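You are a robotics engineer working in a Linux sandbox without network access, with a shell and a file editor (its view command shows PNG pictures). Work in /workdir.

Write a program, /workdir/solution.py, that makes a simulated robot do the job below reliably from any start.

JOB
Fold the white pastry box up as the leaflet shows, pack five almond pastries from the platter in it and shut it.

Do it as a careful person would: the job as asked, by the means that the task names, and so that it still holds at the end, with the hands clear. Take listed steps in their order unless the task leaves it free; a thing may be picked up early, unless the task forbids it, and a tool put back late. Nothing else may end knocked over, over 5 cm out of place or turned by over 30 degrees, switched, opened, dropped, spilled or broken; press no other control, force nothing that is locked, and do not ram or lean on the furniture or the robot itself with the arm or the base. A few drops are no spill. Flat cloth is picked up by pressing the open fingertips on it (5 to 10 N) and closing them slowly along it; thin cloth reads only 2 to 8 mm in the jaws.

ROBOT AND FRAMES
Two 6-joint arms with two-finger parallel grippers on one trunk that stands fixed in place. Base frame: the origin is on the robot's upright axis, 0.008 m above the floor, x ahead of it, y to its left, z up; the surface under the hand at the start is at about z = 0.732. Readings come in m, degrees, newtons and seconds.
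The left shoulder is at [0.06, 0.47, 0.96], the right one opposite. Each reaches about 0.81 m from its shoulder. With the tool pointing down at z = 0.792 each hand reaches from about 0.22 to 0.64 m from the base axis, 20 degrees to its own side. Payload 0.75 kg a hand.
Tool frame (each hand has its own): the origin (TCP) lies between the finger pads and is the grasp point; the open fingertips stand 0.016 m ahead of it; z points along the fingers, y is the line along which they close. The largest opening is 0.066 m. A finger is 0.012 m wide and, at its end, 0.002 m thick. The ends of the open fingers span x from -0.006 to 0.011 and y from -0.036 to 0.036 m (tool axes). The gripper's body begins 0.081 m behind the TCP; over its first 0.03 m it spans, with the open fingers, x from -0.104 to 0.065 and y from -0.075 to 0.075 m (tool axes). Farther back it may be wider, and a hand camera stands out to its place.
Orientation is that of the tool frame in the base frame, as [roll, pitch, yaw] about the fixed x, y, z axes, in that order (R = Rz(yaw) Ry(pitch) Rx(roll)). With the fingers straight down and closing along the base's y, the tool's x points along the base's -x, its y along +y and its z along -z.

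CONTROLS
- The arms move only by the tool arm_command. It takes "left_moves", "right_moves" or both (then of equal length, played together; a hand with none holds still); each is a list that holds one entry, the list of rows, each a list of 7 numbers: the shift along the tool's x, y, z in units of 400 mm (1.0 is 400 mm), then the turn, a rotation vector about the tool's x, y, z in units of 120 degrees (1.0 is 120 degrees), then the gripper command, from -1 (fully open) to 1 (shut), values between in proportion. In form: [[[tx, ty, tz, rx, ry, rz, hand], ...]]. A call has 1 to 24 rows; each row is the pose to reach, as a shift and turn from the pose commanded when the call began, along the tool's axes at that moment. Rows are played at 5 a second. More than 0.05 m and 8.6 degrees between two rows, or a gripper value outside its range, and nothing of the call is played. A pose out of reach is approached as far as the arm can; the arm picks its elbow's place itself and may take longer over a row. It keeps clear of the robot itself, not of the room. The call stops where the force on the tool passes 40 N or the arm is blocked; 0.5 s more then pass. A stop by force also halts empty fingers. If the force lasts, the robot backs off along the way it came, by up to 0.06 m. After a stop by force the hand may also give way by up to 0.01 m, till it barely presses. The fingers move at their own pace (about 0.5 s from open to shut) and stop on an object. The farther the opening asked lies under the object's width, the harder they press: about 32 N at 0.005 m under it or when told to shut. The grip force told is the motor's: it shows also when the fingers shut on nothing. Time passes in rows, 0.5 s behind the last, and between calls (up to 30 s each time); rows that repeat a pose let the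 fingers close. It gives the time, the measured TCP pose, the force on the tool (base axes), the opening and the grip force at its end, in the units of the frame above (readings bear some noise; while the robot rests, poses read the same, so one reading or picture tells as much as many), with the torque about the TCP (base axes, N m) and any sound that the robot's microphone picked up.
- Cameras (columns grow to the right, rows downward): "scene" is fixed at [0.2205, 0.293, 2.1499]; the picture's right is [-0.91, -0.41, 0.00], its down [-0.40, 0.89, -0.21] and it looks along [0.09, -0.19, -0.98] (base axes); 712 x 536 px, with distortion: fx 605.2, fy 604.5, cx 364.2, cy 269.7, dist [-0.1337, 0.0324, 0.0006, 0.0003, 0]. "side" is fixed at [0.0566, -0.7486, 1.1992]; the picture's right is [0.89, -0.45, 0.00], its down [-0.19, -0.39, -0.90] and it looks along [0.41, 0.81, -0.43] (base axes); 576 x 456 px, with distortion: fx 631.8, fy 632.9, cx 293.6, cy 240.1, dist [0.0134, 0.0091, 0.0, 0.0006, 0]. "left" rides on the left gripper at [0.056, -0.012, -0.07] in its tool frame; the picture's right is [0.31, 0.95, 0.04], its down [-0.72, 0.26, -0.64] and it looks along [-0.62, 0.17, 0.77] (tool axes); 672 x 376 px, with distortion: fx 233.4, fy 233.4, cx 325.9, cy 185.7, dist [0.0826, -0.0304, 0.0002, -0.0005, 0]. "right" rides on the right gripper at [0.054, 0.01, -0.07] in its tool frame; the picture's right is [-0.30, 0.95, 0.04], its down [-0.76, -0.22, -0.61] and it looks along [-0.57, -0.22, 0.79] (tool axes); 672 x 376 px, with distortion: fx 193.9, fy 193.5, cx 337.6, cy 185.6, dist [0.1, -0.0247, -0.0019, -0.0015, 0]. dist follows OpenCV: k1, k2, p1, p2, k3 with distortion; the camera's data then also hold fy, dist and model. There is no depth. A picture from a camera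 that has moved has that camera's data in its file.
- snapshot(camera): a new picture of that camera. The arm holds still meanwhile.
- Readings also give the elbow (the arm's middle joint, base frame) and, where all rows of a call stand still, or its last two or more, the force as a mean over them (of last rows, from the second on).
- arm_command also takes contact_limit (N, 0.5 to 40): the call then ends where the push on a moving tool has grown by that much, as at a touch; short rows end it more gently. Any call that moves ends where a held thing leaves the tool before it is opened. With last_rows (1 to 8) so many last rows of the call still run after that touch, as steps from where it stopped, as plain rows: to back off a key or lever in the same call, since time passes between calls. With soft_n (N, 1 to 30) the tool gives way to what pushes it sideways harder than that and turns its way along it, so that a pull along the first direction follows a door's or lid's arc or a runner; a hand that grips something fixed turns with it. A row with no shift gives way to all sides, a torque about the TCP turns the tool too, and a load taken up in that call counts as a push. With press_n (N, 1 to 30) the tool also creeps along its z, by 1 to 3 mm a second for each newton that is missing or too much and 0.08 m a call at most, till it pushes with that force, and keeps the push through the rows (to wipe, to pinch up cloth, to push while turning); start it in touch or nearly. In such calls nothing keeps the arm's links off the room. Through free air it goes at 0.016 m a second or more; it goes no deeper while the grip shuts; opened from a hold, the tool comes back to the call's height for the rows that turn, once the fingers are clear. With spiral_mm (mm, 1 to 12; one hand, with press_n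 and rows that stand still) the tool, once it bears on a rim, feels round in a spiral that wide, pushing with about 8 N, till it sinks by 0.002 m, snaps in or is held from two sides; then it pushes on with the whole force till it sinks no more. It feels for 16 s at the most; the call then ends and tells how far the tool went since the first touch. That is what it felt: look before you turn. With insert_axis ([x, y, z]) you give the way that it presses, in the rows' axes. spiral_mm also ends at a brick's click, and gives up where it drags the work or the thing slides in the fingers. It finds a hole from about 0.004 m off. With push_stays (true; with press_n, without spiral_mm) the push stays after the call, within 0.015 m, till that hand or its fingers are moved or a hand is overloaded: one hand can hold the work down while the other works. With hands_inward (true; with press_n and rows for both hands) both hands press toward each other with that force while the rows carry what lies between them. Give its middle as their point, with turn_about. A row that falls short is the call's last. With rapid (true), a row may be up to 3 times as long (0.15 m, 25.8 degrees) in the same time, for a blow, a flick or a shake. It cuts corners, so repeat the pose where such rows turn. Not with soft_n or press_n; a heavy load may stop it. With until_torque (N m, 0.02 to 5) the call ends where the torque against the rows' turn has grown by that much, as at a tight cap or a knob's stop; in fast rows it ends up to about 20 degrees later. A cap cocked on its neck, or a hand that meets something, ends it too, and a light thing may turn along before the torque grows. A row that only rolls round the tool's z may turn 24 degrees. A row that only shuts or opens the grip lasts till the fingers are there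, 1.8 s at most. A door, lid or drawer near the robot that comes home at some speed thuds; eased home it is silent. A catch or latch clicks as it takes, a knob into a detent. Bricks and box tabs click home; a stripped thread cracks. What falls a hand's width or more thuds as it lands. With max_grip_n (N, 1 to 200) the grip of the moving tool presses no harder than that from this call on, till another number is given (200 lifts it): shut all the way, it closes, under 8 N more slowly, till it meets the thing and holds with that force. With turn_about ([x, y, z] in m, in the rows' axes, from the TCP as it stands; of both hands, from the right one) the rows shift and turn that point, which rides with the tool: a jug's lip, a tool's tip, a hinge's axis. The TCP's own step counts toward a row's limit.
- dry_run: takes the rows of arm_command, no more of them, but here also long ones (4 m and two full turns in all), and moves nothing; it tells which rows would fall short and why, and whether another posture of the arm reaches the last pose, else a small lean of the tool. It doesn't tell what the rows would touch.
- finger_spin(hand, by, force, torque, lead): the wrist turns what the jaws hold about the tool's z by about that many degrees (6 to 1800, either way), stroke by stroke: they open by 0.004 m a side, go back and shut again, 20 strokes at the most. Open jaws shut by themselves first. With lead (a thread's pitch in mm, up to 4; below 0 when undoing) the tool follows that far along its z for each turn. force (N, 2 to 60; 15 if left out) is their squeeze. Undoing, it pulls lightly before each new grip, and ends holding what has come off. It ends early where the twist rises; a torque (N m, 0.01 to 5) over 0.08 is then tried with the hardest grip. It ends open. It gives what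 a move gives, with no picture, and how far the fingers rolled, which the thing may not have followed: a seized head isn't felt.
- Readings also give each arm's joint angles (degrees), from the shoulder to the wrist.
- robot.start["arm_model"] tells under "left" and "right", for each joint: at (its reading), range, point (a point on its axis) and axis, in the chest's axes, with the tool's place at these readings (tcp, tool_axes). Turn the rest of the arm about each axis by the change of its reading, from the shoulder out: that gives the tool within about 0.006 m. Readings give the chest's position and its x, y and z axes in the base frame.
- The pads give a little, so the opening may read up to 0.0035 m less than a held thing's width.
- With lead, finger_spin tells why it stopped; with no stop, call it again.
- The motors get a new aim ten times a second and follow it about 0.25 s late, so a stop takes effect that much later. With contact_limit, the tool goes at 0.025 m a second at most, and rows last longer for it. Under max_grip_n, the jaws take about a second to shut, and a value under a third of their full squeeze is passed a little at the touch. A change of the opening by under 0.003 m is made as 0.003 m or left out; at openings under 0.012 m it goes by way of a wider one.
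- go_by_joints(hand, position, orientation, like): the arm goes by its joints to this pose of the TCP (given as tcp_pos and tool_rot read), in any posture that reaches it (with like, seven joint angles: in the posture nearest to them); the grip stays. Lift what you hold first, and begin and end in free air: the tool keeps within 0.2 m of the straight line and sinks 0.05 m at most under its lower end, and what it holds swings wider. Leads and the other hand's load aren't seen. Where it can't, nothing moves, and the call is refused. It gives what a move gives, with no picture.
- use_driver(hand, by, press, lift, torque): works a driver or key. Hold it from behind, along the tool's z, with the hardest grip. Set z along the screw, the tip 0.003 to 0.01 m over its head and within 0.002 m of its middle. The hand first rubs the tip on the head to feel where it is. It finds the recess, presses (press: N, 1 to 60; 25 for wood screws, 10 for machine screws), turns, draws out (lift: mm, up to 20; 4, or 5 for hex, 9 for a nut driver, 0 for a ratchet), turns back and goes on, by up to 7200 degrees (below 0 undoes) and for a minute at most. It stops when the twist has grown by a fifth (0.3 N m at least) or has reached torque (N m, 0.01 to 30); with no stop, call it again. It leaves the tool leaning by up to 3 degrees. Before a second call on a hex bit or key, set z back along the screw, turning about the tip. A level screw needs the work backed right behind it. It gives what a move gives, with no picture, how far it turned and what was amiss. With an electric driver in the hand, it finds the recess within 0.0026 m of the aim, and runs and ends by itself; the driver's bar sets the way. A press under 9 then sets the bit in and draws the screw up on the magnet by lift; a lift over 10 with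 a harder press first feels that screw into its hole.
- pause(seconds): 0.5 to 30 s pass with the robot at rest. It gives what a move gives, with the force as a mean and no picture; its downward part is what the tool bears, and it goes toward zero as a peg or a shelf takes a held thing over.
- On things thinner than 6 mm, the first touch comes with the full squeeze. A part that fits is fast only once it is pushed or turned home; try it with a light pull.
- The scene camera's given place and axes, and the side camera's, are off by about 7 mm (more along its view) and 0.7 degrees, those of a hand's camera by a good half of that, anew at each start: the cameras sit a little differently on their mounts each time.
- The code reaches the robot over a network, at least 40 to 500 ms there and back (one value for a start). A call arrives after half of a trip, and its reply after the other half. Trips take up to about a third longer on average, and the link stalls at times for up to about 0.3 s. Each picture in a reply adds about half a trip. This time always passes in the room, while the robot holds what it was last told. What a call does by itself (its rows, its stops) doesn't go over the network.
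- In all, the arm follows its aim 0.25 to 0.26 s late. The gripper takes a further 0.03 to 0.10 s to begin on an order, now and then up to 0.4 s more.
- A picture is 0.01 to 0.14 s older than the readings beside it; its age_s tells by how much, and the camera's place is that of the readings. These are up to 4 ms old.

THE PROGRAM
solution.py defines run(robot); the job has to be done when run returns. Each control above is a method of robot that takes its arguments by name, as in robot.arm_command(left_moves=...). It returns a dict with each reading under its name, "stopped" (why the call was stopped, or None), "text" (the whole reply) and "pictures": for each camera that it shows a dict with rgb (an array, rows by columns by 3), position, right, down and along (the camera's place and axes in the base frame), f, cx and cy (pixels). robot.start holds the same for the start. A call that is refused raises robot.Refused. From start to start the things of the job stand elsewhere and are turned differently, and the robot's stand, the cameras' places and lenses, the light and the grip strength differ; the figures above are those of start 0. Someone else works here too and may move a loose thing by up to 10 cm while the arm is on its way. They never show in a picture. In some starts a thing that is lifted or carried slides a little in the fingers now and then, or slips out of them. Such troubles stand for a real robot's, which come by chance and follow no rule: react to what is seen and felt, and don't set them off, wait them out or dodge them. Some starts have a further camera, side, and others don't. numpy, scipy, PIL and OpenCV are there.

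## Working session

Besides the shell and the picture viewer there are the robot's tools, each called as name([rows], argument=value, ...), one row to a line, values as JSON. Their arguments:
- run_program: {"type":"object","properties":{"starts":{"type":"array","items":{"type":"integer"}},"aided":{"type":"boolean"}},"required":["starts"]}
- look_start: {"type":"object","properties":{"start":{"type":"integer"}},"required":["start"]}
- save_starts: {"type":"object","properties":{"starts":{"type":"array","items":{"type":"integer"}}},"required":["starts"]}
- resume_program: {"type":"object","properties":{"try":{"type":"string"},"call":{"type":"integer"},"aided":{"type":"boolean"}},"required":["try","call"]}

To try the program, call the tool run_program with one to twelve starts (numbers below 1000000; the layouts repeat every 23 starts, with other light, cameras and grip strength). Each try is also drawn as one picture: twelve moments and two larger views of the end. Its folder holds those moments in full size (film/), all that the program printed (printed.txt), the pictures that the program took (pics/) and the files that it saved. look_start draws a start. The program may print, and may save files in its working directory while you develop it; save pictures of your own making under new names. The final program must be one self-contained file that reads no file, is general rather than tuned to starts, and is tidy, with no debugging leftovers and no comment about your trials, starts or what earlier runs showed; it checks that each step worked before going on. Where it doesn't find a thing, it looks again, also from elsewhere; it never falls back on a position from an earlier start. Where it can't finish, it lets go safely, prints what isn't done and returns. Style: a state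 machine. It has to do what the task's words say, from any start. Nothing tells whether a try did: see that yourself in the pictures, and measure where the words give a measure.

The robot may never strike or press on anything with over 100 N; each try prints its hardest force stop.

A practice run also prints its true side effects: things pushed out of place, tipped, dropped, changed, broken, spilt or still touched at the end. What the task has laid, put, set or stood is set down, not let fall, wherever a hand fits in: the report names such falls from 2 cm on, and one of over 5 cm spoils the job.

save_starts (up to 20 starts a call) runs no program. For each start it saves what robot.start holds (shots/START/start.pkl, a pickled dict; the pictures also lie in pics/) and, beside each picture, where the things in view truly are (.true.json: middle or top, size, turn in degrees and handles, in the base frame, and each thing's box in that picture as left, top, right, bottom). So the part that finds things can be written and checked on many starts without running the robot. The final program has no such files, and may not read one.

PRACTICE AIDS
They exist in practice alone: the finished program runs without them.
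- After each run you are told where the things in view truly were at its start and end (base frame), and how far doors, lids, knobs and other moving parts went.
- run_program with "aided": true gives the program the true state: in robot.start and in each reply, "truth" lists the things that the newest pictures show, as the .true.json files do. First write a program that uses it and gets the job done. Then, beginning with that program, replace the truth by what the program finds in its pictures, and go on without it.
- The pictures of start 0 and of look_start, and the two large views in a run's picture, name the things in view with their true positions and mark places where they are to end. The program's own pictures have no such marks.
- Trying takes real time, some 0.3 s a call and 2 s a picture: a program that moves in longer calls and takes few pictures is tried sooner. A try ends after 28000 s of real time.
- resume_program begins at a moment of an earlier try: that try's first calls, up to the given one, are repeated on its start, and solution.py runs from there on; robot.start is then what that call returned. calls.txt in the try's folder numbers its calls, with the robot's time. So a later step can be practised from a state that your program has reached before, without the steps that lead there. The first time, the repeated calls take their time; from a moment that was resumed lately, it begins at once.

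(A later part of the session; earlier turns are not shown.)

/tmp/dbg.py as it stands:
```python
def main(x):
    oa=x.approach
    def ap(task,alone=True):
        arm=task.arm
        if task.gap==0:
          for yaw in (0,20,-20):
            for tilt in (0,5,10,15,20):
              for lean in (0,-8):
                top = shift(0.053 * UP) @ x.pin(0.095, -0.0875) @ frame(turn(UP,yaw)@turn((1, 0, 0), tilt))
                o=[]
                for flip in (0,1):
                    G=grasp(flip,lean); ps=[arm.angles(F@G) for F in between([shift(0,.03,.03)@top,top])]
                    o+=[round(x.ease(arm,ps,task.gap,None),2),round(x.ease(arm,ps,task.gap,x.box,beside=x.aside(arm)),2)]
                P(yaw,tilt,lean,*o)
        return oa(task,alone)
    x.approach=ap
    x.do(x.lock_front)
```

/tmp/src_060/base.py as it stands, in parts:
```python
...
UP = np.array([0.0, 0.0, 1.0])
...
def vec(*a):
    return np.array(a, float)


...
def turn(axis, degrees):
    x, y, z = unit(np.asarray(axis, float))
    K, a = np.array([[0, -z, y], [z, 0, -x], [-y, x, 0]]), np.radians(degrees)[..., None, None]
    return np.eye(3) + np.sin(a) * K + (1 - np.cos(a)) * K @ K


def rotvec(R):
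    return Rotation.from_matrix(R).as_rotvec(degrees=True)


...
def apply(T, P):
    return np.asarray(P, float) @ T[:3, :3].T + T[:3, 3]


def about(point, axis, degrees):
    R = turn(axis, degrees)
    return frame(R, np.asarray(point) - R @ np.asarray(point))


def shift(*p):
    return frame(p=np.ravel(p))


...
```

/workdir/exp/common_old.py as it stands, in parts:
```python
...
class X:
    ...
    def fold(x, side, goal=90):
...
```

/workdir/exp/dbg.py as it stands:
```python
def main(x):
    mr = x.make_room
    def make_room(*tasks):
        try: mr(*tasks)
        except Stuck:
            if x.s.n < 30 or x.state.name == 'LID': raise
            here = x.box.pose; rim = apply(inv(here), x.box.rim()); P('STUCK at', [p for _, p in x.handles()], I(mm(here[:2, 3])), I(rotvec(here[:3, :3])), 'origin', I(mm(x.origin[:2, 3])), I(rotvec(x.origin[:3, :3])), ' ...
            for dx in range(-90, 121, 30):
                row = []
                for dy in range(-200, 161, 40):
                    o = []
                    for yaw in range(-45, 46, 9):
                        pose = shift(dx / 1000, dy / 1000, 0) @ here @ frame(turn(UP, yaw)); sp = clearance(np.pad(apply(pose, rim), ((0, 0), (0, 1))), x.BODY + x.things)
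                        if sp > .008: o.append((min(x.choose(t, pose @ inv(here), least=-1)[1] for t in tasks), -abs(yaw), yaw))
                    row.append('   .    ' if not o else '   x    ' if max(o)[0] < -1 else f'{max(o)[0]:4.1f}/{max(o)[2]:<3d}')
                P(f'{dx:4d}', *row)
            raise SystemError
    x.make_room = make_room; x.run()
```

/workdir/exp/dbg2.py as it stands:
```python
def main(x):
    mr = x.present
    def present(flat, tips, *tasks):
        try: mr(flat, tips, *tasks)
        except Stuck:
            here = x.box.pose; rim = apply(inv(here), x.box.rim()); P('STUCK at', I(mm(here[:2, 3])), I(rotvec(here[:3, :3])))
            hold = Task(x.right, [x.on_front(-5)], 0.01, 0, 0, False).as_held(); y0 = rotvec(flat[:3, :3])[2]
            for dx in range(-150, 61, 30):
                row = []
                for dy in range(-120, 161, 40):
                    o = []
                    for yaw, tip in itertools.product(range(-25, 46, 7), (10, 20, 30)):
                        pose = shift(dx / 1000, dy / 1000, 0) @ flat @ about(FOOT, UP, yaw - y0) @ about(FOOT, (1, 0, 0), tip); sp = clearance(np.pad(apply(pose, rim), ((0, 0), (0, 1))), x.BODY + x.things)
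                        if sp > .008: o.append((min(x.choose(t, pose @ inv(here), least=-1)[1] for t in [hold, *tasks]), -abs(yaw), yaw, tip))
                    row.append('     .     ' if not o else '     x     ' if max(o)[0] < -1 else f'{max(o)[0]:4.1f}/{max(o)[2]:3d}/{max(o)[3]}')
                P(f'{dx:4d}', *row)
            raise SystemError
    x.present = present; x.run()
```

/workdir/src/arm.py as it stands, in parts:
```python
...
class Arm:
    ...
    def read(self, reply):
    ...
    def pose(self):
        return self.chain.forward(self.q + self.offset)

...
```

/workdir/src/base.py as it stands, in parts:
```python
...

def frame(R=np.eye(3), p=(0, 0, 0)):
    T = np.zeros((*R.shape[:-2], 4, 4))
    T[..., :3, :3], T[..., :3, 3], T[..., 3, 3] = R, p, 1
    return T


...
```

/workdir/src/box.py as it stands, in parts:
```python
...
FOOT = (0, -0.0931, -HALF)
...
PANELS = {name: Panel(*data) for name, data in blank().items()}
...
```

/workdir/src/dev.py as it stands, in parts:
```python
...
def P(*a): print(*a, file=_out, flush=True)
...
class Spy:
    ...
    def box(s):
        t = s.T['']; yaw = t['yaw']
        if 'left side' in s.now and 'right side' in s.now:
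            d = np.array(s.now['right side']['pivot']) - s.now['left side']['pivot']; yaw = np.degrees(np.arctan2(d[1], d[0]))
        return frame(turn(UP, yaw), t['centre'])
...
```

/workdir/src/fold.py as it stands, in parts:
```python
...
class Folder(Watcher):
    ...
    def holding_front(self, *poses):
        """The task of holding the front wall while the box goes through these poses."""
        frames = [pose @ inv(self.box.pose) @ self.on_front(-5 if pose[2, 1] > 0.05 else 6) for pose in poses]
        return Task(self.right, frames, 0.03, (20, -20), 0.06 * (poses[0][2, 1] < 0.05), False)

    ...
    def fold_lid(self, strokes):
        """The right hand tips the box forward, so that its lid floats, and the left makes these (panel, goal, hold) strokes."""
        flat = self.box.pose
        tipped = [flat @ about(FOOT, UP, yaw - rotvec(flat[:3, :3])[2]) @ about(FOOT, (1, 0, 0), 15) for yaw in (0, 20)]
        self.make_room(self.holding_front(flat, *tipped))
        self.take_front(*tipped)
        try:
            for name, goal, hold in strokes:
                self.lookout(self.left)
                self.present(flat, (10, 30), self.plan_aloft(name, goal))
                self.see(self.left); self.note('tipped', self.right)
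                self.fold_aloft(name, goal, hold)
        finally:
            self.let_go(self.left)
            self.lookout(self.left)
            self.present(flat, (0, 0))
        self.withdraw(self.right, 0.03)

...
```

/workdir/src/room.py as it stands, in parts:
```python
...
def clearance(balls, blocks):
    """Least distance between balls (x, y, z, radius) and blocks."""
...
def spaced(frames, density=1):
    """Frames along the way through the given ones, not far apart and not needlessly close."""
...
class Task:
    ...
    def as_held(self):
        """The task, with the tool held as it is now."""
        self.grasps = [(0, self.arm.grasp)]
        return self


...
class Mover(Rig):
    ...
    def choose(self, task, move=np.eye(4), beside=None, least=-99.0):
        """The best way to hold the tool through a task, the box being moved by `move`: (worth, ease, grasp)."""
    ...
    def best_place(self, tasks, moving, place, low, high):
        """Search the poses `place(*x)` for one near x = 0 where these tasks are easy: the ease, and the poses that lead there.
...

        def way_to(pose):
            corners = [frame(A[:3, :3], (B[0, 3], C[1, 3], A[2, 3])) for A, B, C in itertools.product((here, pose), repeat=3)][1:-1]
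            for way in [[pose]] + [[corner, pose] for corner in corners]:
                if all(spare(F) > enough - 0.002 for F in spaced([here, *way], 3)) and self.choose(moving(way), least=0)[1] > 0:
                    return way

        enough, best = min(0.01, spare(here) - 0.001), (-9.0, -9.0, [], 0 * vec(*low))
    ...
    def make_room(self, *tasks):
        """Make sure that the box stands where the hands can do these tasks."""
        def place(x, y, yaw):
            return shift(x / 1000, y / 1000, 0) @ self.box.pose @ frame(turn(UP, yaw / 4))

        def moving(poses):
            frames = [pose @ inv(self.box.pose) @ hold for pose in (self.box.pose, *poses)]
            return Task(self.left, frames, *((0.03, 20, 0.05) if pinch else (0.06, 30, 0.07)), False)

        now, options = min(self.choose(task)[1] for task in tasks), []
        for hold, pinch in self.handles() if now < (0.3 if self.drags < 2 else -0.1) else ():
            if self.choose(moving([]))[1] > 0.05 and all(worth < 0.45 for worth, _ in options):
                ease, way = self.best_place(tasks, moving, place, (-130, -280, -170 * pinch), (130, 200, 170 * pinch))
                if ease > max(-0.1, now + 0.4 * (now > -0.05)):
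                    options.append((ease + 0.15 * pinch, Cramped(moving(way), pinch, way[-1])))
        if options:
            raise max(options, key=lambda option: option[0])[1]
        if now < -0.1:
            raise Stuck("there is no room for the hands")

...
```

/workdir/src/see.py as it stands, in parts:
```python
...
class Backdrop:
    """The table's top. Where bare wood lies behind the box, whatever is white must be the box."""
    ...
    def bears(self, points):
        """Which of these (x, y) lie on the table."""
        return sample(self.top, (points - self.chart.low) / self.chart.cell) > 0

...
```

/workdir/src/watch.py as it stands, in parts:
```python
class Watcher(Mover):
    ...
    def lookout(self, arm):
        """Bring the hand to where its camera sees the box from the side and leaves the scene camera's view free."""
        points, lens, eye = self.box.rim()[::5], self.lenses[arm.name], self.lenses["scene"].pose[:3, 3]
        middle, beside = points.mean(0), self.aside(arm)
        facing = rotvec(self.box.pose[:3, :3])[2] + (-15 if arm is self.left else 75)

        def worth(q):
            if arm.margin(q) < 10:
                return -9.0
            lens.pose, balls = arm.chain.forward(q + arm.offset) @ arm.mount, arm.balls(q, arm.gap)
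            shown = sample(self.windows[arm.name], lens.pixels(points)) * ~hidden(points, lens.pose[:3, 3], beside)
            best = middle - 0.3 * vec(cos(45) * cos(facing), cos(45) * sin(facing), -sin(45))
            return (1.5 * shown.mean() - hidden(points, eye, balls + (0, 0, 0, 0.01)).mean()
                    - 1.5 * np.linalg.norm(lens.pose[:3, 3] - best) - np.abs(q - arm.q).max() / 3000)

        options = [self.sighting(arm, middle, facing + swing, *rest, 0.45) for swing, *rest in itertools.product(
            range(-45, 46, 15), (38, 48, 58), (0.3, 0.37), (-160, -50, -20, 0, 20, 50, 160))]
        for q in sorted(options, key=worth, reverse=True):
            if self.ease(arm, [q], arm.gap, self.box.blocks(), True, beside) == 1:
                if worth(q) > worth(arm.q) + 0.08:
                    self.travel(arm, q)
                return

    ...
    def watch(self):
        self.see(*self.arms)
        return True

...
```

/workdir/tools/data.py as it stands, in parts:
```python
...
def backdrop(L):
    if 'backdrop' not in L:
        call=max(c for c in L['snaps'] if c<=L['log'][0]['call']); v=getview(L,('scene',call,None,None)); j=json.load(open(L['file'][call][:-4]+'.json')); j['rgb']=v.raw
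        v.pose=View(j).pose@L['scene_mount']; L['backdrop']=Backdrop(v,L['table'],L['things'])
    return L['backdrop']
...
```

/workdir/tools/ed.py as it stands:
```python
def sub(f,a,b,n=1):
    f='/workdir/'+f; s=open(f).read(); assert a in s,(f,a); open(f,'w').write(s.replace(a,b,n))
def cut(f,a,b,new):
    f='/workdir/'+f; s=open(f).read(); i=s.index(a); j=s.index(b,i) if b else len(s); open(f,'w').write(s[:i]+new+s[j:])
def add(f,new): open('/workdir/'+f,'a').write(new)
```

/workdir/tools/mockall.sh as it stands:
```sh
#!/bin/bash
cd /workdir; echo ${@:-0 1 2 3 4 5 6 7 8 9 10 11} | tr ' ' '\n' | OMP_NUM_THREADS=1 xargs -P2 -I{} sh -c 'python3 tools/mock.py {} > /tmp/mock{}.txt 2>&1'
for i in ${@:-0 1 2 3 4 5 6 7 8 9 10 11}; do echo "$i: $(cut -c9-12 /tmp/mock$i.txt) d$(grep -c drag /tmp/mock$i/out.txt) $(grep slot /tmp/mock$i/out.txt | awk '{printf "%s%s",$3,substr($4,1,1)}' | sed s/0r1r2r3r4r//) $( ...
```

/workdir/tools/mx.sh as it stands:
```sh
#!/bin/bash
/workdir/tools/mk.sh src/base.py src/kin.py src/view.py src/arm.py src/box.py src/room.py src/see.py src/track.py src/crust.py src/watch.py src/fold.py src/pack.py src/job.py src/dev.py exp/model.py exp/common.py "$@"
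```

```bash
cd /workdir && python3 - <<'E'
exec(open('/workdir/tools/ed.py').read())
sub('src/room.py','''            for way in [[pose]] +''','''            corners += [frame(turn(UP, yaw_of(A) - yaw_of(B)) @ B[:3, :3], (*A[:2, 3], B[2, 3])) for A, B in ((here, pose), (pose, here))]
            for way in [[pose]] +''')
sub('src/base.py','def frame(','''def yaw_of(T):
    return np.degrees(np.arctan2(T[1, 0], T[0, 0]))


def frame(''')
sub('src/fold.py','rotvec(flat[:3, :3])[2]','yaw_of(flat)',2)
sub('src/watch.py','rotvec(self.box.pose[:3, :3])[2]','yaw_of(self.box.pose)')
sub('src/room.py',"                ease, way = self.best_place(tasks, moving, place, (-130, -280, -170 * pinch), (130, 200, 170 * pinch))","""                least, most = 4 * pinch * (vec(-25, 42) - yaw_of(self.box.pose))
                ease, way = self.best_place(tasks, moving, place, (-130, -280, least), (130, 200, most))""")
E
tools/mx.sh exp/dbg2.py; tools/mockall.sh 0 24; grep -A8 STUCK /tmp/mock{0,24}/out.txt -h
```

```text
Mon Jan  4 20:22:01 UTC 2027
0: 255  d12  1     raise SystemError;1 SystemError;
24: 433  d12  
STUCK at 381,122 0,0,17
-150      .           .           .           .           .           .           .           .     
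-120      .           .           .           .           .           .           .           .     
 -90      x           x           x           x           x           x           x           x     
 -60  0.6/ 10/30  0.5/ 10/30  0.1/ 10/30      x      -0.3/ -4/30 -0.4/ -4/30 -0.3/ -4/20      x     
 -30  0.8/ 24/30  0.8/ 24/30  0.8/ 24/30  0.8/ 24/30  0.3/ 24/30  0.8/ 17/30  0.5/ 24/30      x     
   0  0.6/ 24/30  0.8/ 31/30  0.8/ 31/30  0.8/ 31/30  0.8/ 38/30  0.6/ 17/30  0.0/ 24/30      x     
  30  0.5/ 45/30  0.8/ 38/30  0.8/ 38/30  0.8/ 38/30  0.7/ 38/30      x           x           x     
  60  0.5/ 45/30  0.8/ 45/30      .           .           .           .           .           .     
```

```bash
cd /workdir && python3 - <<'E'
exec(open('/workdir/tools/ed.py').read())
sub('exp/dbg2.py',"            for dx in range(-150","""            for dx, dy, yaw in ((0, 0, 31), (-30, -40, 24), (30, -40, 38)):
                pose = shift(dx / 1000, dy / 1000, 0) @ flat @ about(FOOT, UP, yaw - y0) @ about(FOOT, (1, 0, 0), 30); c = frame(turn(UP, y0 - yaw) @ pose[:3, :3], (*here[:2, 3], pose[2, 3]))
                P('DBG', x.backdrop.bears(apply(pose, .9 * PANELS['floor'].outline)[:, :2]), [round(min(clearance(np.pad(apply(F, rim), ((0, 0), (0, 1))), x.BODY + x.things) for F in spaced(w, 3)), 3) for w in ([here, pose], [here, c, pose])], [x.choose(x.holding_front(*w).as_held())[1] for w in ([here], [pose], [here, pose], [here, c, pose])])
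            for dx in range(-150""")
E
tools/mx.sh exp/dbg2.py; tools/mockall.sh 0; grep DBG /tmp/mock0/out.txt -h
```

```text
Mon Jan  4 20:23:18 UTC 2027
0: 255  d12  1     raise SystemError;1 SystemError;
DBG [ True  True  True  True] [np.float64(-0.029), np.float64(-0.024)] [np.float64(0.8471603830068247), 1.0, -9.0, -9.0]
DBG [ True  True  True  True] [np.float64(-0.03), np.float64(-0.024)] [np.float64(0.8471603830068247), 1.0, -9.0, -9.0]
DBG [ True  True  True  True] [np.float64(-0.03), np.float64(-0.024)] [np.float64(0.8471603830068247), 1.0, -9.0, -9.0]
```

```bash
cd /workdir && python3 - <<'E'
exec(open('/workdir/tools/ed.py').read())
cut('src/room.py','        def way_to(pose):','                if all(spare','''        def way_to(pose):
            ends = [(*T[:2, 3], yaw_of(T)) for T in (here, pose)]
            stops = [*itertools.product(*zip(*ends)), *self.random.normal(np.mean(ends, 0), (0.04, 0.04, 15), (12, 3))]
            detours = [[frame(turn(UP, yaw - yaw_of(T)) @ T[:3, :3], (x, y, T[2, 3])) for T in (here, pose)] for x, y, yaw in stops]
            for way in [[pose]] + [[*detour, pose] for detour in detours]:
''')
sub('src/fold.py',"for yaw in (0, 20)]","for yaw in (-5, 38)]")
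E
tools/mx.sh exp/all.py; time tools/mockall.sh 0 1 2 3 4 5 6 7 8 9 10 11 12 24
```

```text
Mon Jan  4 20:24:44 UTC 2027
0: 421  d9  
1: 398  d7  
2: 389  d4  
3: 412  d8  
4: 407  d7 1r 
5: 401  d5  
6: 395  d7  
7: 383  d6  
8: 412  d8  
9: 410  d8  
10: 393  d5  
11: 390  d7  
12: 432  d11  
24: 422  d10  
real	5m0.306s
user	9m53.076s
sys	0m0.866s
```

```bash
cd /workdir && tail -12 /tmp/mock4/out.txt | cut -c1-200
```

```text
294 t816 >> move_pastry
308 slot 0 right gap 0.051 tilt [ 0. 18.]  
308 t847 >> move_pastry
323 slot 1 right gap 0.051 tilt [  0. -10.]  
323 t881 >> move_pastry
337 slot 2 right gap 0.051 tilt [0. 0.]  
337 t911 >> move_pastry
351 slot 3 right gap 0.051 tilt [0. 0.]  
351 t942 >> move_pastry
366 slot 4 right gap 0.051 tilt [0. 0.]  
366 t976 >> move_pastry
379 t1006 >> shut_lid
```

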